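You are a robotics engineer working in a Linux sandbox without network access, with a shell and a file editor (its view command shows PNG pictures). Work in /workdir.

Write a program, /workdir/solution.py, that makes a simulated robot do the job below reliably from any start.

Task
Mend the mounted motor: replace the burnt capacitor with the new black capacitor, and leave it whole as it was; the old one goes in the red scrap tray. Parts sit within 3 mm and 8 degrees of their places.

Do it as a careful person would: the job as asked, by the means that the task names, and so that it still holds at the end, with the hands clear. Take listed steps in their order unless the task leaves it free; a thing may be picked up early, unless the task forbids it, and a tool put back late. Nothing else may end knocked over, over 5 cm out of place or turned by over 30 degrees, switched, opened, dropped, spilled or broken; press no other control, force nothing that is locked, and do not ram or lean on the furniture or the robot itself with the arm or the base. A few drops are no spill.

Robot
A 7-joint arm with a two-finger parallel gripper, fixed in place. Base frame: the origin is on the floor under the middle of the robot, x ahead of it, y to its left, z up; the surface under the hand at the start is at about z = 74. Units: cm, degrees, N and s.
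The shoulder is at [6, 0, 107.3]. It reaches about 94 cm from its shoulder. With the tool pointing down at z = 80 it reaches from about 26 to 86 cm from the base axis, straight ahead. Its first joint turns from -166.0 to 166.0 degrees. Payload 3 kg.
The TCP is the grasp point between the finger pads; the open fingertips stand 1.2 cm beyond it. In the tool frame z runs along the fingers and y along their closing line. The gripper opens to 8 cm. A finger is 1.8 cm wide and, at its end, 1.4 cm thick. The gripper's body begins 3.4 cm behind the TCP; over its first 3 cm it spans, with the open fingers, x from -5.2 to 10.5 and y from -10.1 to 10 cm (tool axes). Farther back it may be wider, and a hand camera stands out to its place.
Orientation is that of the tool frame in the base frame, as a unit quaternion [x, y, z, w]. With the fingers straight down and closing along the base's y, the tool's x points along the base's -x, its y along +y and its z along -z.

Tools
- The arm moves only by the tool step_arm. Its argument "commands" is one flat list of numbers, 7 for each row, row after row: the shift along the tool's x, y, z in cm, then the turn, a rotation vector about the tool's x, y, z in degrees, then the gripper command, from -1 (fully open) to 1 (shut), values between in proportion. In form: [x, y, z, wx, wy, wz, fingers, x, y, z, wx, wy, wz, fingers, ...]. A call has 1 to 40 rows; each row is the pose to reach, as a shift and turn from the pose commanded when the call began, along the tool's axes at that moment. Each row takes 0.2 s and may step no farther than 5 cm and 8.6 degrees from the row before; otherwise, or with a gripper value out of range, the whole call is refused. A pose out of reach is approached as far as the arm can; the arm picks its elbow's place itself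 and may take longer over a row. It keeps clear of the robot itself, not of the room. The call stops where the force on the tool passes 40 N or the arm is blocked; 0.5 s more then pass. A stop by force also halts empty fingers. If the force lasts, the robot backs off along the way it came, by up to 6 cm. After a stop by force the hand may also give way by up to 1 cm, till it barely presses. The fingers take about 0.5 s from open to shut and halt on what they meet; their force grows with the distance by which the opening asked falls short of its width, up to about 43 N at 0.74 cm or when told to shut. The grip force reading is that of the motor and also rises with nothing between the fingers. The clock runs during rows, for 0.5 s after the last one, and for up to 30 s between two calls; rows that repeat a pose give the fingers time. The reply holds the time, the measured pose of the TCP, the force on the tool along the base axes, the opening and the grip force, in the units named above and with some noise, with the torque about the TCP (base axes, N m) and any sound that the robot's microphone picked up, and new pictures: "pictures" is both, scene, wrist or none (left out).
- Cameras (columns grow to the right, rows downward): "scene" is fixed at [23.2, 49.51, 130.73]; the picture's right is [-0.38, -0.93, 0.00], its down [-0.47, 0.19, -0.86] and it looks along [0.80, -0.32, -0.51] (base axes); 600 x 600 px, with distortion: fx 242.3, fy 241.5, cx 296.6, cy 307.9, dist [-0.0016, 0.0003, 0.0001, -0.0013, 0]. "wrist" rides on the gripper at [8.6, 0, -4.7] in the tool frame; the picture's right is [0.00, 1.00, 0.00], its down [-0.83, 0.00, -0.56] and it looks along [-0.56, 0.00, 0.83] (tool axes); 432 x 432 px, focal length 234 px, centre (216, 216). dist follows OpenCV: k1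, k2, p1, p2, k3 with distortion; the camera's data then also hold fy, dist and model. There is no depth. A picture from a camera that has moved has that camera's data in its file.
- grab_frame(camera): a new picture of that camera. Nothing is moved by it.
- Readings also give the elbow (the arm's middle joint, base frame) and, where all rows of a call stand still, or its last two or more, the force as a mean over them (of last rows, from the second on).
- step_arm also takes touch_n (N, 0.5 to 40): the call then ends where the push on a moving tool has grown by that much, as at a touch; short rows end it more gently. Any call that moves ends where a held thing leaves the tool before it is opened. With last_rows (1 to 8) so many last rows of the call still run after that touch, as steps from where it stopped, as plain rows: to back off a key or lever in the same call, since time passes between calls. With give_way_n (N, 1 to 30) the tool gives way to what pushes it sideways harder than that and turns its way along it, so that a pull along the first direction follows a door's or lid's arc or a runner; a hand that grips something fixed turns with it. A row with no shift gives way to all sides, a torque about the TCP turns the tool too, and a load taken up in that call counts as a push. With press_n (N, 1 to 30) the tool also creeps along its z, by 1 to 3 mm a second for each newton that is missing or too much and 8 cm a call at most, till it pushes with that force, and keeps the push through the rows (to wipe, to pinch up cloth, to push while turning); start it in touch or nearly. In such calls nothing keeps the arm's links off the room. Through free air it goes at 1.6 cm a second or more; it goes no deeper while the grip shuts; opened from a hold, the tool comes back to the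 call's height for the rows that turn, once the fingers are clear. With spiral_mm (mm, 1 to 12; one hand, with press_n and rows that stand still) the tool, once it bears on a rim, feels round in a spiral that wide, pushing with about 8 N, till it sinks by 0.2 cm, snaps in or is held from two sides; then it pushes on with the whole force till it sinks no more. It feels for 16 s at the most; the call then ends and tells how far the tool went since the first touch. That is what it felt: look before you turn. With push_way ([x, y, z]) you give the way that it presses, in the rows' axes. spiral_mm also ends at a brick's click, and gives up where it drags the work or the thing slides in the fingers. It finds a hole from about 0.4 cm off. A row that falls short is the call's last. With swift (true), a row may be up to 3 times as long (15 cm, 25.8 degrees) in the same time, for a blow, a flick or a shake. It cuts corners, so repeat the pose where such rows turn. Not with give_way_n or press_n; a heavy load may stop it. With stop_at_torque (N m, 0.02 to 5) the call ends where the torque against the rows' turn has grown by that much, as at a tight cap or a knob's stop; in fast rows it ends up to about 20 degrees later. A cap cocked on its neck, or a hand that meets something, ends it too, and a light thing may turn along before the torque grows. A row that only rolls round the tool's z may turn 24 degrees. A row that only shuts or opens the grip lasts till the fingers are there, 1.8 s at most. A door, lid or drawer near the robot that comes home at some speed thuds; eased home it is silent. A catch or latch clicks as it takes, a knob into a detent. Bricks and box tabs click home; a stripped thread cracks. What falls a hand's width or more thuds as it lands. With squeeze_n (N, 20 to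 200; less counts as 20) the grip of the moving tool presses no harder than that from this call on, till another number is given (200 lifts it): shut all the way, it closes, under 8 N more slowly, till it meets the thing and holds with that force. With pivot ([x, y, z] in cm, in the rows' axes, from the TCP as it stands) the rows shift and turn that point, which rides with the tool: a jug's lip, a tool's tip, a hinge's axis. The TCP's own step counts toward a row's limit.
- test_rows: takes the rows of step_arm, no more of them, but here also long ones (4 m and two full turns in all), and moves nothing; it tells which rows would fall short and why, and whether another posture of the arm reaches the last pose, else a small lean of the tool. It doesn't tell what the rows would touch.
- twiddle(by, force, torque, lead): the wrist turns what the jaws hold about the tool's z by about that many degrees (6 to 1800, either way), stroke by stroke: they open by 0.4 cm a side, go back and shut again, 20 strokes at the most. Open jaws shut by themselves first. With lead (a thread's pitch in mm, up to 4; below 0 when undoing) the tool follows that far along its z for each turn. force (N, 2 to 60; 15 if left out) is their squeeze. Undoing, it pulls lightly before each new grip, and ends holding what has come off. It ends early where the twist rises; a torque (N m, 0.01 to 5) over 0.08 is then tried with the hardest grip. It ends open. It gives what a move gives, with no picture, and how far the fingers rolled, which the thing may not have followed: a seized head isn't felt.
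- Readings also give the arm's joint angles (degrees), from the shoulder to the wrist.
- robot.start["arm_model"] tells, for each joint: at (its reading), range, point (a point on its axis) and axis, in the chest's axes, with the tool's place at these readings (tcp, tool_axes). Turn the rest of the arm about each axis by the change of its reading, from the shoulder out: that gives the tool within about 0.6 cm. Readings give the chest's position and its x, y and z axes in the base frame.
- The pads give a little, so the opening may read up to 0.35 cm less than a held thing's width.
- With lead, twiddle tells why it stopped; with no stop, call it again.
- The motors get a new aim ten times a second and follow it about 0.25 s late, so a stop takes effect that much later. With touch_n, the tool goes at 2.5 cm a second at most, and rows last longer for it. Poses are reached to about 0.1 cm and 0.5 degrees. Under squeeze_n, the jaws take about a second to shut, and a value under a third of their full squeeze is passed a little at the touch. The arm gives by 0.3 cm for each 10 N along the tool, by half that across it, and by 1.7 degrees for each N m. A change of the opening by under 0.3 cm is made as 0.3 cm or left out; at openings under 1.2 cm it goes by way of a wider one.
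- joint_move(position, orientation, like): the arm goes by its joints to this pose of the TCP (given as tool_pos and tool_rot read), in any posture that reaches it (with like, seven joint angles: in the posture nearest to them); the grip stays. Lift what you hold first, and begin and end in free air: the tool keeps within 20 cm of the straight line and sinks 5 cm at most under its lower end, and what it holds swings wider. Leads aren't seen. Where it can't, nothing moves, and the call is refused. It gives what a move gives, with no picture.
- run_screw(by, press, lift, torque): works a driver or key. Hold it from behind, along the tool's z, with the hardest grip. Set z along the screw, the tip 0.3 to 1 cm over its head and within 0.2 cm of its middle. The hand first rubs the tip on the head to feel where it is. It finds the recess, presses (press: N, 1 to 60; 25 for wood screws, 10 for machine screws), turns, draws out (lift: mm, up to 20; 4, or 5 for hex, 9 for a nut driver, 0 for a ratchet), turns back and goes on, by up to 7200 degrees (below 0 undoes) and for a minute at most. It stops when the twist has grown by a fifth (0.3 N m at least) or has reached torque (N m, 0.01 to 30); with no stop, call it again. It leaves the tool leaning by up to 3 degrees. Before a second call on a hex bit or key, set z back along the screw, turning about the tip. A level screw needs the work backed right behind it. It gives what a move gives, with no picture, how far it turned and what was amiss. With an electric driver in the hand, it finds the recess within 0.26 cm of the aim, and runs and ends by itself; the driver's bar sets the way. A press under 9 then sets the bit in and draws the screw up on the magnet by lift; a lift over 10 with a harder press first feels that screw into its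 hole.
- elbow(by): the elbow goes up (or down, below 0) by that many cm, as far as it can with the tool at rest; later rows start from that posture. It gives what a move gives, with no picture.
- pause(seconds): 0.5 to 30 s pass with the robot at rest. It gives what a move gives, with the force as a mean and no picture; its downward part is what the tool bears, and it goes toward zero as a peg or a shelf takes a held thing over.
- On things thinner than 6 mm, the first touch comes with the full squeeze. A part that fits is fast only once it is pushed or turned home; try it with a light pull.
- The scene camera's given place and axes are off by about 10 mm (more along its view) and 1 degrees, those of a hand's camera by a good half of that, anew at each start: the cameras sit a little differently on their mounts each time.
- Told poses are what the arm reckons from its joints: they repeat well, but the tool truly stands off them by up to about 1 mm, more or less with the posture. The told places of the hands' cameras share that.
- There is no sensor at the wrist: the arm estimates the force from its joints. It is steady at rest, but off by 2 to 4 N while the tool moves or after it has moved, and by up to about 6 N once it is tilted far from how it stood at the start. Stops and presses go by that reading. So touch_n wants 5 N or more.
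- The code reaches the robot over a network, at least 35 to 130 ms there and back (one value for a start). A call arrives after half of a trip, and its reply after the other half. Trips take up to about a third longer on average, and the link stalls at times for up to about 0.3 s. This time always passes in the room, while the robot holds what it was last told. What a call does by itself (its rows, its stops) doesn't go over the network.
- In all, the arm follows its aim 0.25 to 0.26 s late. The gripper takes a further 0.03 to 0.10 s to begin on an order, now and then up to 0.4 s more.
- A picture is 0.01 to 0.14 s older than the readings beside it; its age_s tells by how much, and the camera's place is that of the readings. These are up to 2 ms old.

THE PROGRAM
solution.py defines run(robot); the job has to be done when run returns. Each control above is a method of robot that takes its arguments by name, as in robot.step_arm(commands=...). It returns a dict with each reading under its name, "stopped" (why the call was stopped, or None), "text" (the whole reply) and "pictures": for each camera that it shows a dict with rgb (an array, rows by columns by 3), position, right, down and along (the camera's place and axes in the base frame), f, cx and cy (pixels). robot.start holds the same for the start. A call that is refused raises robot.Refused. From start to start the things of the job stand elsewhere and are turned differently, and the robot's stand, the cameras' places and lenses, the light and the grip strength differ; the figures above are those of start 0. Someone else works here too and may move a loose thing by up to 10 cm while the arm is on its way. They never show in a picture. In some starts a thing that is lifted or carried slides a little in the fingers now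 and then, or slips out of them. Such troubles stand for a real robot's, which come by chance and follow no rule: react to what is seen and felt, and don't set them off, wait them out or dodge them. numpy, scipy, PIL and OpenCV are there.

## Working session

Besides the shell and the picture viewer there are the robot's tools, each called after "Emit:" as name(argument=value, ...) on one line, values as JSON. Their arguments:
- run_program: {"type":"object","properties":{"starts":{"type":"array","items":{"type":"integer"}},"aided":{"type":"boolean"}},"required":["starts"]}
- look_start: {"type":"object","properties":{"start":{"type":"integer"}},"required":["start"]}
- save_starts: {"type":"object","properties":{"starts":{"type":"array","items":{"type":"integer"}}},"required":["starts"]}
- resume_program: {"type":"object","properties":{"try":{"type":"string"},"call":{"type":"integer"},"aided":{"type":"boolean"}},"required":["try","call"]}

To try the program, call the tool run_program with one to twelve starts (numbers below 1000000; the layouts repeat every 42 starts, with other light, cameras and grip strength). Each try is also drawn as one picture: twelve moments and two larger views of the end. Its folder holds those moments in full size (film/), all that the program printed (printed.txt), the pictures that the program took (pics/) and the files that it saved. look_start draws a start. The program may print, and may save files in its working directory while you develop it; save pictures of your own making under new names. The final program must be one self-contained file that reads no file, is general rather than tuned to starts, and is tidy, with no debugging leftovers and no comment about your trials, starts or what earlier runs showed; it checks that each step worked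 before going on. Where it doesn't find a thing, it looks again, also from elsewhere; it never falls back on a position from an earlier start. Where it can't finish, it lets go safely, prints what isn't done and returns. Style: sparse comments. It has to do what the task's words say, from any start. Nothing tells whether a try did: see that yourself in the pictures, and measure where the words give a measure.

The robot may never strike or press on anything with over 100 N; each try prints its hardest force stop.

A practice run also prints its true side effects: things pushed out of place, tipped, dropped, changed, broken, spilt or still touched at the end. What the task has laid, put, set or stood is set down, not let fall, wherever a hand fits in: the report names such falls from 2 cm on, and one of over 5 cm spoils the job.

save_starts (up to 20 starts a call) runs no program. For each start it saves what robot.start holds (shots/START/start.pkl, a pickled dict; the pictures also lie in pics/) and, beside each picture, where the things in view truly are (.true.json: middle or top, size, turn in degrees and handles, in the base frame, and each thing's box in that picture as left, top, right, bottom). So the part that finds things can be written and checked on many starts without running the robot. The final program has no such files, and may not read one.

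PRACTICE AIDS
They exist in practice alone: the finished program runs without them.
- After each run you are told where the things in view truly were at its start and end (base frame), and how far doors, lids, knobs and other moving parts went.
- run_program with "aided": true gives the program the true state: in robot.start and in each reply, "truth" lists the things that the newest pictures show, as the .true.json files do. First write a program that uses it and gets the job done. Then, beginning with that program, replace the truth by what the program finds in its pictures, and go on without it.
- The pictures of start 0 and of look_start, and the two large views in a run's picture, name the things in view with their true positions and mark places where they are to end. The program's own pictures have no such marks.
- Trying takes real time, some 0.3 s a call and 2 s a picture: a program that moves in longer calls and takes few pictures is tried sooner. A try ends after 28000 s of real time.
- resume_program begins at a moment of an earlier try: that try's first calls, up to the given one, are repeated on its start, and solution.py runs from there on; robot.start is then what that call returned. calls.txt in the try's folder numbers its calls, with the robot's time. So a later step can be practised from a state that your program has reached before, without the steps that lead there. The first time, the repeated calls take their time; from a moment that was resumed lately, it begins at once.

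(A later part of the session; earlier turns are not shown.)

Emit:
run_program(starts=[0,1,4,6,7,10,11,14,17,19,22,26], aided=true)

```text
start 0: the program ran to its end; ended at 360 s after 260 calls; force stops 0; side effects: none; picture: runs/015_start0/film.png
truly, at the start (base frame, cm): new black capacitor middle [67.9, 17.1, 75.0], turned -90.0 degrees; grey capacitor cover middle [60.7, 34.0, 77.2], turned -90.0 degrees; scrap tray top [64.4, 48.1, 74.4], turned -79.0 degrees; green plug middle [54.3, 10.1, 74.6], turned 90.0 degrees; brown plug middle [54.3, 5.9, 74.6], turned 90.0 degrees; yellow plug middle [54.3, 1.7, 74.6], turned 90.0 degrees; blue plug middle [54.3, -2.5, 74.6], turned 90.0 degrees; green lead middle [66.2, 10.1, 74.3]; brown lead middle [66.2, 5.9, 74.3]; yellow lead middle [66.2, 1.6, 74.3]; blue lead middle [66.2, -2.5, 74.3]; green plug middle [78.1, 10.1, 74.6], turned 90.0 degrees
truly, at the end (base frame, cm): new black capacitor middle [60.7, 34.0, 77.2], turned 90.0 degrees; grey capacitor cover middle [51.3, 37.0, 76.3], turned -90.0 degrees; burnt capacitor middle [64.1, 48.0, 75.4], turned -80.0 degrees; scrap tray top [64.4, 48.1, 74.4], turned -79.0 degrees; red scrap tray middle [64.4, 48.1, 75.5], turned -79.0 degrees; green plug middle [54.3, 10.1, 74.6], turned 90.0 degrees; green lead middle [66.2, 10.1, 74.3]; leaflet middle [89.5, 49.1, 87.3], turned -100.0 degrees; brown plug middle [54.3, 5.9, 74.6], turned 90.0 degrees; brown lead middle [66.2, 5.9, 74.3]; green plug middle [78.1, 10.1, 74.6], turned 90.0 degrees; yellow plug middle [54.3, 1.7, 74.6], turned 90.0 degrees; brown plug middle [78.1, 5.9, 74.6], turned 90.0 degrees; yellow lead middle [66.2, 1.6, 74.3]; yellow plug middle [78.1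, 1.7, 74.6], turned 90.0 degrees; blue plug middle [54.3, -2.5, 74.6], turned 90.0 degrees
Trying again: a move was refused (32 is not a number from 1 to 30).
Trying again: a move was refused (32 is not a number from 1 to 30).
Trying again: a move was refused (32 is not a number from 1 to 30).
Trying again: a move was refused (32 is not a number from 1 to 30).
Trying again: a move was refused (32 is not a number from 1 to 30).
Trying again: a move was refused (32 is not a number from 1 to 30).
Trying again: a move was refused (32 is not a number from 1 to 30).
Trying again: a move was refused (32 is not a number from 1 to 30).
Trying again: a move was refused (32 is not a number from 1 to 30).
Trying again: a move was refused (32 is not a number from 1 to 30).
Trying again: a move was refused (32 is not a number from 1 to 30).
Trying again: a move was refused (32 is not a number from 1 to 30).
Trying again: a move was refused (32 is not a number from 1 to 30).
Trying again: a move was refused (32 is not a number from 1 to 30).
Trying again: a move was refused (32 is not a number from 1 to 30).
Stopped, because the new capacitor could not be brought to its place. Not done: plug the new capacitor in; put the cover back; look the work over.

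start 1: the program ran to its end; ended at 367 s after 284 calls; force stops 0; side effects: none; picture: runs/015_start1/film.png
truly, at the start (base frame, cm): new black capacitor middle [70.0, 9.3, 75.0], turned 58.0 degrees; grey capacitor cover middle [60.7, 29.0, 77.2], turned -90.0 degrees; scrap tray top [47.6, 38.1, 74.4], turned -69.0 degrees; red scrap tray middle [47.6, 38.1, 75.5], turned -69.0 degrees; green plug middle [54.3, 5.1, 74.6], turned 90.0 degrees; brown plug middle [54.3, 0.9, 74.6], turned 90.0 degrees; yellow plug middle [54.3, -3.3, 74.6], turned 90.0 degrees; green lead middle [66.2, 5.1, 74.3]
truly, at the end (base frame, cm): new black capacitor middle [60.8, 29.0, 77.3], turned 90.0 degrees; grey capacitor cover middle [58.9, 39.5, 76.3], turned -90.0 degrees; burnt capacitor middle [48.6, 38.2, 75.4], turned -99.0 degrees; scrap tray top [47.6, 38.1, 74.4], turned -69.0 degrees; red scrap tray middle [47.6, 38.1, 75.5], turned -69.0 degrees; leaflet middle [86.1, 38.2, 87.3], turned -87.0 degrees; green plug middle [54.3, 5.1, 74.6], turned 90.0 degrees; green lead middle [66.2, 5.0, 74.3]; brown plug middle [54.3, 0.9, 74.6], turned 90.0 degrees; brown lead middle [66.2, 0.9, 74.3]; green plug middle [78.1, 5.1, 74.6], turned 90.0 degrees; yellow plug middle [54.3, -3.3, 74.6], turned 90.0 degrees; brown plug middle [78.1, 0.9, 74.6], turned 90.0 degrees; yellow lead middle [66.2, -3.4, 74.3]; yellow plug middle [78.1, -3.3, 74.6], turned 90.0 degrees; blue plug middle [54.3, -7.5, 74.6], turned 90.0 degrees
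Trying again: a move was refused (32 is not a number from 1 to 30).
Trying again: a move was refused (32 is not a number from 1 to 30).
Trying again: a move was refused (32 is not a number from 1 to 30).
Trying again: a move was refused (32 is not a number from 1 to 30).
Trying again: a move was refused (32 is not a number from 1 to 30).
Trying again: a move was refused (32 is not a number from 1 to 30).
Trying again: a move was refused (32 is not a number from 1 to 30).
Trying again: a move was refused (32 is not a number from 1 to 30).
Trying again: a move was refused (32 is not a number from 1 to 30).
Trying again: a move was refused (32 is not a number from 1 to 30).
Trying again: a move was refused (32 is not a number from 1 to 30).
Trying again: a move was refused (32 is not a number from 1 to 30).
Trying again: a move was refused (32 is not a number from 1 to 30).
Trying again: a move was refused (32 is not a number from 1 to 30).
Trying again: a move was refused (32 is not a number from 1 to 30).
Stopped, because the new capacitor could not be brought to its place. Not done: plug the new capacitor in; put the cover back; look the work over.

start 4: the program ran to its end; ended at 6 s after 5 calls; force stops 0; side effects: none; picture: runs/015_start4/film.png
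truly, at the start (base frame, cm): new black capacitor middle [73.8, 28.1, 75.2], turned -170.0 degrees; grey capacitor cover middle [65.7, 34.0, 77.2], turned -90.0 degrees; blue plug middle [59.3, -2.5, 74.6], turned 90.0 degrees; yellow plug middle [59.3, 1.7, 74.6], turned 90.0 degrees; brown plug middle [59.3, 5.9, 74.6], turned 90.0 degrees; blue lead middle [71.2, -2.6, 74.3]; green plug middle [59.3, 10.1, 74.6], turned 90.0 degrees; yellow lead middle [71.2, 1.6, 74.3]; brown lead middle [71.2, 5.9, 74.3]
truly, at the end (base frame, cm): new black capacitor middle [73.8, 28.1, 75.2], turned -170.0 degrees; grey capacitor cover middle [65.7, 34.0, 77.2], turned -90.0 degrees
Stopped, because the arm did not arrive: None. Not done: find the motor, the tray and the new capacitor; stand the new capacitor in the block; take the cover off; put the burnt capacitor in the tray; plug the new capacitor in; put the cover back; look the work over.

start 6: the program ran to its end; ended at 67 s after 48 calls; force stops 0; side effects: none; picture: runs/015_start6/film.png
truly, at the start (base frame, cm): new black capacitor middle [79.3, 24.5, 75.0], turned 53.0 degrees; grey capacitor cover middle [70.7, 34.0, 77.2], turned -90.0 degrees; scrap tray top [64.7, 48.9, 74.4], turned -71.0 degrees; blue plug middle [64.3, -2.5, 74.6], turned 90.0 degrees; yellow plug middle [64.3, 1.7, 74.6], turned 90.0 degrees; brown plug middle [64.3, 5.9, 74.6], turned 90.0 degrees; green plug middle [64.3, 10.1, 74.6], turned 90.0 degrees
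truly, at the end (base frame, cm): new black capacitor middle [79.3, 24.5, 75.0], turned 53.0 degrees; grey capacitor cover middle [70.7, 34.0, 77.2], turned -90.0 degrees; scrap tray top [64.7, 48.9, 74.4], turned -71.0 degrees; green plug middle [64.3, 10.1, 74.6], turned 90.0 degrees; brown plug middle [64.3, 5.9, 74.6], turned 90.0 degrees; yellow plug middle [64.3, 1.7, 74.6], turned 90.0 degrees; blue plug middle [64.3, -2.5, 74.6], turned 90.0 degrees; green lead middle [76.2, 10.1, 74.3]; brown lead middle [76.2, 5.9, 74.3]; yellow lead middle [76.2, 1.6, 74.3]; blue lead middle [76.2, -2.6, 74.3]; green plug middle [88.1, 10.1, 74.6], turned 90.0 degrees; brown plug middle [88.1, 5.9, 74.6], turned 90.0 degrees; yellow plug middle [88.1, 1.7, 74.6], turned 90.0 degrees; blue plug middle [88.1, -2.5, 74.6], turned 90.0 degrees; red scrap tray middle [64.7, 48.9, 75.5], turned -71.0 degrees
Trying again: there is no way to take the new capacitor.
Trying again: there is no way to take the new capacitor.
Trying again: there is no way to take the new capacitor.
Trying again: there is no way to take the new capacitor.
Trying again: there is no way to take the new capacitor.
Trying again: there is no way to take the new capacitor.
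Trying again: there is no way to take the new capacitor.
Trying again: there is no way to take the new capacitor.
Trying again: there is no way to take the new capacitor.
Trying again: there is no way to take the new capacitor.
Trying again: there is no way to take the new capacitor.
Trying again: there is no way to take the new capacitor.
Trying again: there is no way to take the new capacitor.
Trying again: there is no way to take the new capacitor.
Trying again: there is no way to take the new capacitor.
Trying again: there is no way to take the new capacitor.
Stopped, because the new capacitor could not be brought to its place. Not done: stand the new capacitor in the block; take the cover off; put the burnt capacitor in the tray; plug the new capacitor in; put the cover back; look the work over.

start 7: the program ran to its end; ended at 378 s after 315 calls; force stops 0; side effects: none; picture: runs/015_start7/film.png
truly, at the start (base frame, cm): new black capacitor middle [42.1, 27.8, 75.0], turned -58.0 degrees; grey capacitor cover middle [60.7, 34.0, 77.2], turned -90.0 degrees; scrap tray top [68.2, 48.1, 74.4], turned -97.0 degrees; blue plug middle [54.3, -2.5, 74.6], turned 90.0 degrees; yellow plug middle [54.3, 1.7, 74.6], turned 90.0 degrees; brown plug middle [54.3, 5.9, 74.6], turned 90.0 degrees; blue lead middle [66.2, -2.5, 74.3]; green plug middle [54.3, 10.1, 74.6], turned 90.0 degrees; yellow lead middle [66.2, 1.6, 74.3]; brown lead middle [66.2, 5.9, 74.3]; green lead middle [66.2, 10.1, 74.3]
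truly, at the end (base frame, cm): grey capacitor cover middle [60.7, 34.0, 77.2], turned -90.0 degrees; burnt capacitor middle [67.9, 48.3, 75.4], turned -97.0 degrees; scrap tray top [68.1, 48.2, 74.4], turned -97.0 degrees; red scrap tray middle [68.1, 48.2, 75.5], turned -97.0 degrees; leaflet middle [89.2, 35.6, 87.3], turned -98.0 degrees; green plug middle [54.3, 10.1, 74.6], turned 90.0 degrees; green lead middle [66.2, 10.1, 74.3]; brown plug middle [54.3, 5.9, 74.6], turned 90.0 degrees; brown lead middle [66.2, 5.9, 74.3]; green plug middle [78.1, 10.1, 74.6], turned 90.0 degrees; yellow plug middle [54.3, 1.7, 74.6], turned 90.0 degrees; brown plug middle [78.1, 5.9, 74.6], turned 90.0 degrees; yellow lead middle [66.2, 1.6, 74.3]; yellow plug middle [78.1, 1.7, 74.6], turned 90.0 degrees; blue plug middle [54.3, -2.5, 74.6], turned 90.0 degrees; blue lead middle [66.2, -2.5, 74.3]
Trying again: the part slipped out of the fingers.
solution.py:1233: RuntimeWarning: invalid value encountered in arcsin
  return '(%.2f %.2f %.2f|yaw %.1f tilt %.1f roll %.1f)'%(*T[:3,3],np.degrees(np.arctan2(-T[0,1],T[1,1])),np.degrees(np.arccos(np.clip(T[2,2],-1,1))),np.degrees(np.arcsin(T[2,1])))
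Trying again: the cover is not where it was.
The motor is mended and the burnt capacitor is in the tray.

start 10: the program ran to its end; ended at 274 s after 208 calls; force stops 0; side effects: none; picture: runs/015_start10/film.png
truly, at the start (base frame, cm): new black capacitor middle [65.4, 29.3, 75.0], turned 129.0 degrees; grey capacitor cover middle [60.7, 39.0, 77.2], turned -90.0 degrees; scrap tray top [66.2, 52.9, 74.4], turned -122.0 degrees; blue plug middle [54.3, 2.5, 74.6], turned 90.0 degrees; yellow plug middle [54.3, 6.7, 74.6], turned 90.0 degrees; brown plug middle [54.3, 10.9, 74.6], turned 90.0 degrees
truly, at the end (base frame, cm): grey capacitor cover middle [60.7, 39.0, 77.2], turned -90.0 degrees; burnt capacitor middle [65.5, 53.3, 75.4], turned -92.0 degrees; scrap tray top [66.2, 52.9, 74.4], turned -122.0 degrees; red scrap tray middle [66.2, 52.9, 75.5], turned -122.0 degrees; leaflet middle [89.7, 42.4, 87.3], turned -95.0 degrees; green plug middle [54.3, 15.1, 74.6], turned 90.0 degrees; green lead middle [66.2, 15.1, 74.3]; brown plug middle [54.3, 10.9, 74.6], turned 90.0 degrees; brown lead middle [66.2, 10.9, 74.3]; green plug middle [78.1, 15.1, 74.6], turned 90.0 degrees; yellow plug middle [54.3, 6.7, 74.6], turned 90.0 degrees; brown plug middle [78.1, 10.9, 74.6], turned 90.0 degrees; yellow lead middle [66.2, 6.6, 74.3]; yellow plug middle [78.1, 6.7, 74.6], turned 90.0 degrees; blue plug middle [54.3, 2.5, 74.6], turned 90.0 degrees; blue lead middle [66.2, 2.4, 74.3]
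Trying again: the cover is not where it was.
The motor is mended and the burnt capacitor is in the tray.

start 11: the program ran to its end; ended at 233 s after 174 calls; force stops 0; side effects: none; picture: runs/015_start11/film.png
truly, at the start (base frame, cm): new black capacitor middle [55.0, 33.2, 75.2], turned 72.0 degrees; grey capacitor cover middle [60.7, 34.0, 77.2], turned -90.0 degrees; scrap tray top [56.2, 45.6, 74.4], turned -78.0 degrees; green plug middle [54.3, 10.1, 74.6], turned 90.0 degrees; red scrap tray middle [56.2, 45.6, 75.5], turned -78.0 degrees; brown plug middle [54.3, 5.9, 74.6], turned 90.0 degrees; green lead middle [66.2, 10.1, 74.3]; yellow plug middle [54.3, 1.7, 74.6], turned 90.0 degrees
truly, at the end (base frame, cm): grey capacitor cover middle [60.7, 34.0, 77.2], turned -90.0 degrees; burnt capacitor middle [56.9, 45.9, 75.4], turned -77.0 degrees; scrap tray top [56.2, 45.6, 74.4], turned -78.0 degrees; red scrap tray middle [56.2, 45.6, 75.5], turned -78.0 degrees; leaflet middle [84.3, 36.0, 87.3], turned -79.0 degrees; green plug middle [54.3, 10.1, 74.6], turned 90.0 degrees; green lead middle [66.2, 10.1, 74.3]; brown plug middle [54.3, 5.9, 74.6], turned 90.0 degrees; brown lead middle [66.2, 5.9, 74.3]; green plug middle [78.1, 10.1, 74.6], turned 90.0 degrees; yellow plug middle [54.3, 1.7, 74.6], turned 90.0 degrees; yellow lead middle [66.2, 1.6, 74.3]; brown plug middle [78.1, 5.9, 74.6], turned 90.0 degrees; yellow plug middle [78.1, 1.7, 74.6], turned 90.0 degrees; blue plug middle [54.3, -2.5, 74.6], turned 90.0 degrees; blue lead middle [66.2, -2.5, 74.3]
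The motor is mended and the burnt capacitor is in the tray.

start 14: the program ran to its end; ended at 294 s after 237 calls; force stops 0; side effects: none; picture: runs/015_start14/film.png
truly, at the start (base frame, cm): new black capacitor middle [48.1, 40.6, 75.0], turned -60.0 degrees; grey capacitor cover middle [60.7, 39.0, 77.2], turned -90.0 degrees; scrap tray top [76.2, 27.6, 74.4], turned 6.0 degrees; green plug middle [54.3, 15.1, 74.6], turned 90.0 degrees; brown plug middle [54.3, 10.9, 74.6], turned 90.0 degrees; yellow plug middle [54.3, 6.7, 74.6], turned 90.0 degrees; blue plug middle [54.3, 2.5, 74.6], turned 90.0 degrees; green lead middle [66.2, 15.1, 74.3]; brown lead middle [66.2, 10.9, 74.3]; yellow lead middle [66.2, 6.6, 74.3]; blue lead middle [66.2, 2.5, 74.3]; green plug middle [78.1, 15.1, 74.6], turned 90.0 degrees; brown plug middle [78.1, 10.9, 74.6], turned 90.0 degrees; red scrap tray middle [76.2, 27.6, 75.5], turned 6.0 degrees; yellow plug middle [78.1, 6.7, 74.6], turned 90.0 degrees; blue plug middle [78.1, 2.5, 74.6], turned 90.0 degrees
truly, at the end (base frame, cm): grey capacitor cover middle [60.7, 39.0, 77.2], turned -90.0 degrees; burnt capacitor middle [75.1, 28.2, 75.4], turned -113.0 degrees; scrap tray top [76.2, 27.6, 74.4], turned 6.0 degrees; red scrap tray middle [76.2, 27.6, 75.5], turned 6.0 degrees; green plug middle [54.3, 15.1, 74.6], turned 90.0 degrees; green lead middle [66.2, 15.1, 74.3]; brown plug middle [54.3, 10.9, 74.6], turned 90.0 degrees; brown lead middle [66.2, 10.9, 74.3]; green plug middle [78.1, 15.1, 74.6], turned 90.0 degrees; leaflet middle [93.4, 52.5, 87.3], turned -90.0 degrees; yellow plug middle [54.3, 6.7, 74.6], turned 90.0 degrees; brown plug middle [78.1, 10.9,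 74.6], turned 90.0 degrees; yellow lead middle [66.2, 6.6, 74.3]; yellow plug middle [78.1, 6.7, 74.6], turned 90.0 degrees; blue plug middle [54.3, 2.5, 74.6], turned 90.0 degrees; blue lead middle [66.2, 2.5, 74.3]
Trying again: the cover is not where it was.
The motor is mended and the burnt capacitor is in the tray.

start 17: the program ran to its end; ended at 283 s after 198 calls; force stops 0; side effects: none; picture: runs/015_start17/film.png
truly, at the start (base frame, cm): new black capacitor middle [54.3, -32.4, 75.0], turned 12.0 degrees; grey capacitor cover middle [67.0, -33.0, 77.2], turned -135.0 degrees; scrap tray top [75.2, -21.0, 74.4], turned -110.0 degrees; yellow plug middle [39.6, -51.3, 74.6], turned 45.0 degrees; brown plug middle [42.6, -48.4, 74.6], turned 45.0 degrees; blue plug middle [36.6, -54.3, 74.6], turned 45.0 degrees; green plug middle [45.5, -45.4, 74.6], turned 45.0 degrees
truly, at the end (base frame, cm): grey capacitor cover middle [67.0, -33.0, 77.2], turned -135.0 degrees; burnt capacitor middle [75.5, -21.7, 75.4], turned -139.0 degrees; scrap tray top [75.2, -21.0, 74.4], turned -110.0 degrees; red scrap tray middle [75.2, -21.0, 75.5], turned -110.0 degrees; leaflet middle [85.5, -49.0, 87.3], turned -147.0 degrees; green plug middle [45.5, -45.4, 74.6], turned 45.0 degrees; green lead middle [53.9, -53.8, 74.3]; brown plug middle [42.6, -48.4, 74.6], turned 45.0 degrees; brown lead middle [50.9, -56.8, 74.3]; green plug middle [62.4, -62.2, 74.6], turned 45.0 degrees; yellow plug middle [39.6, -51.3, 74.6], turned 45.0 degrees; brown plug middle [59.4, -65.2, 74.6], turned 45.0 degrees; yellow plug middle [56.4, -68.2, 74.6], turned 45.0 degrees
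Trying again: the new capacitor is not where it was.
The motor is mended and the burnt capacitor is in the tray.

start 19: the program ran to its end; ended at 67 s after 48 calls; force stops 0; side effects: none; picture: runs/015_start19/film.png
truly, at the start (base frame, cm): new black capacitor middle [69.1, 29.0, 75.3], turned 162.0 degrees; grey capacitor cover middle [60.7, 24.0, 77.2], turned -90.0 degrees; scrap tray top [56.5, 40.1, 74.4], turned -71.0 degrees; red scrap tray middle [56.5, 40.1, 75.5], turned -71.0 degrees; green plug middle [54.3, 0.1, 74.6], turned 90.0 degrees
truly, at the end (base frame, cm): new black capacitor middle [69.1, 29.0, 75.3], turned 162.0 degrees; grey capacitor cover middle [60.7, 24.0, 77.2], turned -90.0 degrees; scrap tray top [56.5, 40.1, 74.4], turned -71.0 degrees; green plug middle [54.3, 0.1, 74.6], turned 90.0 degrees; brown plug middle [54.3, -4.1, 74.6], turned 90.0 degrees; yellow plug middle [54.3, -8.3, 74.6], turned 90.0 degrees; blue plug middle [54.3, -12.5, 74.6], turned 90.0 degrees; green lead middle [66.2, 0.1, 74.3]; brown lead middle [66.2, -4.1, 74.3]; yellow lead middle [66.2, -8.4, 74.3]; blue lead middle [66.2, -12.6, 74.3]; green plug middle [78.1, 0.1, 74.6], turned 90.0 degrees; brown plug middle [78.1, -4.1, 74.6], turned 90.0 degrees; yellow plug middle [78.1, -8.3, 74.6], turned 90.0 degrees; blue plug middle [78.1, -12.5, 74.6], turned 90.0 degrees
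Trying again: there is no way to take the new capacitor.
Trying again: there is no way to take the new capacitor.
Trying again: there is no way to take the new capacitor.
Trying again: there is no way to take the new capacitor.
Trying again: there is no way to take the new capacitor.
Trying again: there is no way to take the new capacitor.
Trying again: there is no way to take the new capacitor.
Trying again: there is no way to take the new capacitor.
Trying again: there is no way to take the new capacitor.
Trying again: there is no way to take the new capacitor.
Trying again: there is no way to take the new capacitor.
Trying again: there is no way to take the new capacitor.
Trying again: there is no way to take the new capacitor.
Trying again: there is no way to take the new capacitor.
Trying again: there is no way to take the new capacitor.
Trying again: there is no way to take the new capacitor.
Stopped, because the new capacitor could not be brought to its place. Not done: stand the new capacitor in the block; take the cover off; put the burnt capacitor in the tray; plug the new capacitor in; put the cover back; look the work over.

start 22: the program ran to its end; ended at 68 s after 48 calls; force stops 0; side effects: none; picture: runs/015_start22/film.png
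truly, at the start (base frame, cm): new black capacitor middle [41.2, 58.0, 75.0], turned 26.0 degrees; grey capacitor cover middle [33.0, 59.9, 77.2], turned -45.0 degrees; scrap tray top [23.1, 75.9, 74.4], turned -45.0 degrees
truly, at the end (base frame, cm): new black capacitor middle [41.2, 58.0, 75.0], turned 26.0 degrees; grey capacitor cover middle [33.0, 59.9, 77.2], turned -45.0 degrees; scrap tray top [23.1, 75.9, 74.4], turned -45.0 degrees; green plug middle [45.4, 38.5, 74.6], turned 135.0 degrees; brown plug middle [48.4, 35.5, 74.6], turned 135.0 degrees; yellow plug middle [51.3, 32.5, 74.6], turned 135.0 degrees; blue plug middle [54.3, 29.6, 74.6], turned 135.0 degrees; green lead middle [53.8, 46.8, 74.3]; brown lead middle [56.8, 43.9, 74.3]; yellow lead middle [59.8, 40.9, 74.3]; blue lead middle [62.8, 37.9, 74.3]; green plug middle [62.2, 55.3, 74.6], turned 135.0 degrees; brown plug middle [65.2, 52.3, 74.6], turned 135.0 degrees; yellow plug middle [68.2, 49.4, 74.6], turned 135.0 degrees; blue plug middle [71.1, 46.4, 74.6], turned 135.0 degrees
Trying again: there is no way to take the new capacitor.
Trying again: there is no way to take the new capacitor.
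Trying again: there is no way to take the new capacitor.
Trying again: there is no way to take the new capacitor.
Trying again: there is no way to take the new capacitor.
Trying again: there is no way to take the new capacitor.
Trying again: there is no way to take the new capacitor.
Trying again: there is no way to take the new capacitor.
Trying again: there is no way to take the new capacitor.
Trying again: there is no way to take the new capacitor.
Trying again: there is no way to take the new capacitor.
Trying again: there is no way to take the new capacitor.
Trying again: there is no way to take the new capacitor.
Trying again: there is no way to take the new capacitor.
Trying again: there is no way to take the new capacitor.
Trying again: there is no way to take the new capacitor.
Stopped, because the new capacitor could not be brought to its place. Not done: stand the new capacitor in the block; take the cover off; put the burnt capacitor in the tray; plug the new capacitor in; put the cover back; look the work over.

start 26: the program ran to its end; ended at 376 s after 271 calls; force stops 0; side effects: none; picture: runs/015_start26/film.png
truly, at the start (base frame, cm): new black capacitor middle [54.9, 14.9, 75.0], turned -8.0 degrees; grey capacitor cover middle [60.7, 34.0, 77.2], turned -90.0 degrees; scrap tray top [44.0, 38.6, 74.4], turned 143.0 degrees; blue plug middle [54.3, -2.5, 74.6], turned 90.0 degrees; yellow plug middle [54.3, 1.7, 74.6], turned 90.0 degrees; brown plug middle [54.3, 5.9, 74.6], turned 90.0 degrees
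truly, at the end (base frame, cm): new black capacitor middle [57.8, 21.5, 76.1], turned 90.0 degrees; grey capacitor cover middle [55.9, 43.1, 76.3], turned -90.0 degrees; burnt capacitor middle [44.3, 39.1, 76.3], turned 55.0 degrees; scrap tray top [44.0, 38.6, 74.4], turned 143.0 degrees; leaflet middle [87.6, 36.0, 87.3], turned -100.0 degrees; green plug middle [78.1, 10.1, 74.6], turned 90.0 degrees; brown plug middle [78.1, 5.9, 74.6], turned 90.0 degrees; green lead middle [66.2, 10.1, 74.3]; brown lead middle [66.2, 5.9, 74.3]; yellow plug middle [78.1, 1.7, 74.6], turned 90.0 degrees; yellow lead middle [66.2, 1.6, 74.3]; blue plug middle [78.1, -2.5, 74.6], turned 90.0 degrees; green plug middle [54.3, 10.1, 74.6], turned 90.0 degrees; blue lead middle [66.2, -2.5, 74.3]; brown plug middle [54.3, 5.9, 74.6], turned 90.0 degrees; yellow plug middle [54.3, 1.7, 74.6], turned 90.0 degrees
Trying again: the part slipped out of the fingers.
Trying again: there is no way to take the burnt capacitor.
Trying again: there is no way to take the burnt capacitor.
Trying again: there is no way to take the burnt capacitor.
Trying again: there is no way to take the burnt capacitor.
Trying again: there is no way to take the burnt capacitor.
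Trying again: there is no way to take the burnt capacitor.
Trying again: there is no way to take the burnt capacitor.
Trying again: there is no way to take the burnt capacitor.
Trying again: there is no way to take the burnt capacitor.
Trying again: there is no way to take the burnt capacitor.
Trying again: there is no way to take the burnt capacitor.
Trying again: there is no way to take the burnt capacitor.
Trying again: there is no way to take the burnt capacitor.
Trying again: there is no way to take the burnt capacitor.
Stopped, because the burnt capacitor could not be brought to its place. Not done: put the burnt capacitor in the tray; plug the new capacitor in; put the cover back; look the work over.
```

```bash
cd /workdir && wc -l src/*.py tail.py dev.py && cat src/a_geom.py src/b_view.py
```

```text
  105 src/a_geom.py
   75 src/b2_bench.py
  271 src/b3_parts.py
   65 src/b_view.py
  108 src/c_arm.py
   76 src/d_room.py
  186 src/e_plan.py
  314 src/f_job.py
   66 tail.py
   30 dev.py
 1296 total
from contextlib import suppress

import cv2
import numpy as np
from numpy.linalg import inv, norm
from scipy.optimize import least_squares
from scipy.spatial.transform import Rotation

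TABLE_Z = 74.0
CELL = 0.125
RELEASE = 1.0
SHOULDER = np.array([6.0, 0.0])
DOWN = np.diag([-1.0, 1.0, -1.0, 1.0])
LENS = np.array([[0, -0.827, -0.562, 8.575], [1, 0, 0, 0], [0, -0.562, 0.827, -4.71], [0, 0, 0, 1]])


def pose(x=0.0, y=0.0, z=0.0, yaw=0.0, pitch=0.0, roll=0.0):
    return poses([[x, y, z, yaw, pitch, roll]])[0]


def poses(rows):
    """A stack of poses from rows of x, y, z, yaw, pitch and roll."""
    rows = np.array(rows, float)
    T = np.tile(np.eye(4), (len(rows), 1, 1))
    T[:, :3, :3] = Rotation.from_euler("ZYX", rows[:, 3:], degrees=True).as_matrix()
    T[:, :3, 3] = rows[:, :3]
    return T


def hand(*args, **kwargs):
    """A tool pose: fingers down, and with a positive pitch the camera's side raised."""
    return pose(*args, **kwargs) @ DOWN


def angles(T):
    return Rotation.from_matrix(T[:3, :3]).as_euler("ZYX", degrees=True)


def apply(T, points):
    """Points moved by a pose, or by each pose of a stack."""
    return np.asarray(points) @ T[..., :3, :3].swapaxes(-1, -2) + (T[:, None, :3, 3] if T.ndim > 2 else T[:3, 3])


def raised(T, height):
    return pose(z=height) @ T


def gap(A, B):
    """Distance and angle between two poses."""
    cosine = (np.trace(A[:3, :3].T @ B[:3, :3]) - 1) / 2
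    return norm(A[:3, 3] - B[:3, 3]), np.degrees(np.arccos(np.clip(cosine, -1, 1)))


def bearing(T):
    x, y = (T[..., :2, 3] - SHOULDER).T
    return np.degrees(np.arctan2(y, x))


def grid(*axes):
    return np.stack(np.meshgrid(*axes, indexing="ij"), -1).reshape(-1, len(axes))


def shell(half, spacing):
    """Points on the surface of a box about the origin."""
    points = grid(*[np.linspace(-h, h, int(np.ceil(2 * h / spacing)) + 1) for h in half])
    return points[np.isclose(abs(points), half).any(1)]


def box(T, low, high):
    """A box as the pose of its middle and its half sizes."""
    low, high = np.array(low, float), np.array(high, float)
    return T @ pose(*(low + high) / 2), (high - low) / 2


def box_distance(points, T, half):
    out = np.abs(apply(inv(T), points)) - half
    return norm(np.maximum(out, 0), axis=-1) + np.minimum(out.max(-1), 0)


def free_share(start, points, boxes):
    """Which share of the way from start to each point is free of the boxes."""
    share = np.ones(points.shape[:-1])
    for T, half in boxes:
        origin = apply(inv(T), start)
        way = apply(inv(T), points) - origin + 1e-9
        ends = (-half - origin) / way, (half - origin) / way
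        enter, leave = np.minimum(*ends).max(-1), np.maximum(*ends).min(-1)
        share = np.where((enter < leave) & (enter > 0), np.minimum(share, enter), share)
    return share


def finger_boxes(tool, width):
    """The fingers' ends, and behind them their links, which slope outward."""
    parts = [(0.0, 1.45, -1.1, 1.25), (0.5, 2.1, -1.6, -0.6), (1.0, 2.7, -3.6, -1.4)]
    return [box(tool @ pose(yaw=side), [-0.95, width / 2 + a, low], [0.95, width / 2 + b, high])
            for side in (0, 180) for a, b, low, high in parts]


def bench_boxes(bench):
    """What is fixed, in the bench's frame: origin on the table under the socket, x towards the motor."""
    extents = dict(plate=([-4, -4.5, 0], [13, 4.5, 0.4]), flange=([-2, -2.8, 0], [2, 2.8, 0.8]),
                   socket=([-1.65, -2.45, 0], [1.65, 2.45, 2.25]), motor=([6, -3, 0], [12, 3, 5.7]),
                   hub=([7.6, -1.4, 5], [10.4, 1.4, 6.6]), shaft=([8.6, -0.4, 5], [9.4, 0.4, 9.5]),
                   block=([-4.7, -15.1, 0], [-1.3, -9.9, 1.1]))
    return {name: box(bench, *extent) for name, extent in extents.items()}
def ramp(value, zero, one):
    return np.clip((value - zero) / (one - zero), 0, 1)


def blur(image, sigma):
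    return cv2.GaussianBlur(image, (0, 0), sigma)


def lookup(image, pixels):
    """Reads an image between its pixels; outside it reads zero."""
    flat = np.float32(pixels).reshape(-1, 2)
    rows = np.pad(flat, ((0, -len(flat) % 1024 + 1024), (0, 0))).reshape(-1, 1024, 2)
    values = cv2.remap(image, rows, None, cv2.INTER_LINEAR).reshape((-1,) + image.shape[2:])
    return values[:len(flat)].reshape(pixels.shape[:-1] + image.shape[2:])


class View:
    """A wrist picture, with its colours taken relative to the wood of the table."""

    def __init__(self, picture, width, mount):
        self.width, self.mount = width, mount
        self.told = pose(*picture["position"])
        self.told[:3, :3] = Rotation.from_matrix(np.c_[picture["right"], picture["down"], picture["along"]]).as_matrix()
        self.tool = self.told @ inv(LENS)
        self.focal, self.centre = picture["f"], np.float32([picture["cx"] - 0.5, picture["cy"] - 0.5])
        self.rgb = picture["rgb"].astype(np.float32)
        red, green, blue = np.log(blur(self.rgb, 0.7) + 4).transpose(2, 0, 1)
        light, warm, green = (red + green + blue) / 3, red - blue, green - (red + blue) / 2
        wood = (abs(warm - 0.7) < 0.38) & (abs(green - 0.11) < 0.09) & (light > 3.7)
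        lit = wood & (light >= np.median(light[wood])) if wood.sum() > 500 else light >= np.median(light)
        self.light, self.warm, self.green = (c - np.median(c[lit]) for c in (light, warm, green))
        self.plain = self.rgb / np.median(self.rgb[lit], 0)
        # Wood grows warmer in the shade; allowing for that, it has no paleness.
        self.pale = 0.3 * np.maximum(-self.light - 0.2, 0) - self.warm
        self.wood = ramp(self.pale, 0.3, 0.15) * ramp(self.pale, -0.5, -0.3) * ramp(abs(self.green - 0.03), 0.18, 0.12)

    @property
    def camera(self):
        return self.told @ self.mount

    def pixels(self, local):
        return local[..., :2] / np.maximum(local[..., 2:], 0.01) * self.focal + self.centre

    def project(self, points):
        return self.pixels(apply(inv(self.camera), points))

    def shows(self, spot, reach):
        """Whether the surroundings of a spot lie in the picture, and its middle clear of the fingers."""
        framed = (abs(self.project(spot + shell([reach, reach, 0], 99)) - self.centre) < self.centre).all()
        return framed and free_share(self.camera[:3, 3], spot[None], finger_boxes(self.tool, self.width))[0] == 1

    def nearness(self, boxes, margin):
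        """For each pixel the inverse depth of the nearest box that it shows, or zero."""
        image = np.zeros(self.light.shape, np.float32)
        for T, half in boxes:
            T, half = inv(self.camera) @ T, half + margin
            corners = apply(T, shell(half, 99))
            if corners[:, 2].max() > 1:
                mask = np.zeros(image.shape, np.uint8)
                cv2.fillConvexPoly(mask, cv2.convexHull(np.int32(np.clip(self.pixels(corners), -2e4, 2e4))), 1)
                far = 100 * np.c_[(np.c_[columns, rows] - self.centre) / self.focal, np.ones(len(rows))]
                share = free_share(np.zeros(3), far, [(T, half)])
                image[rows, columns] = np.maximum(image[rows, columns], (share < 1) / (100 * share + 2 * margin))
        return image
```

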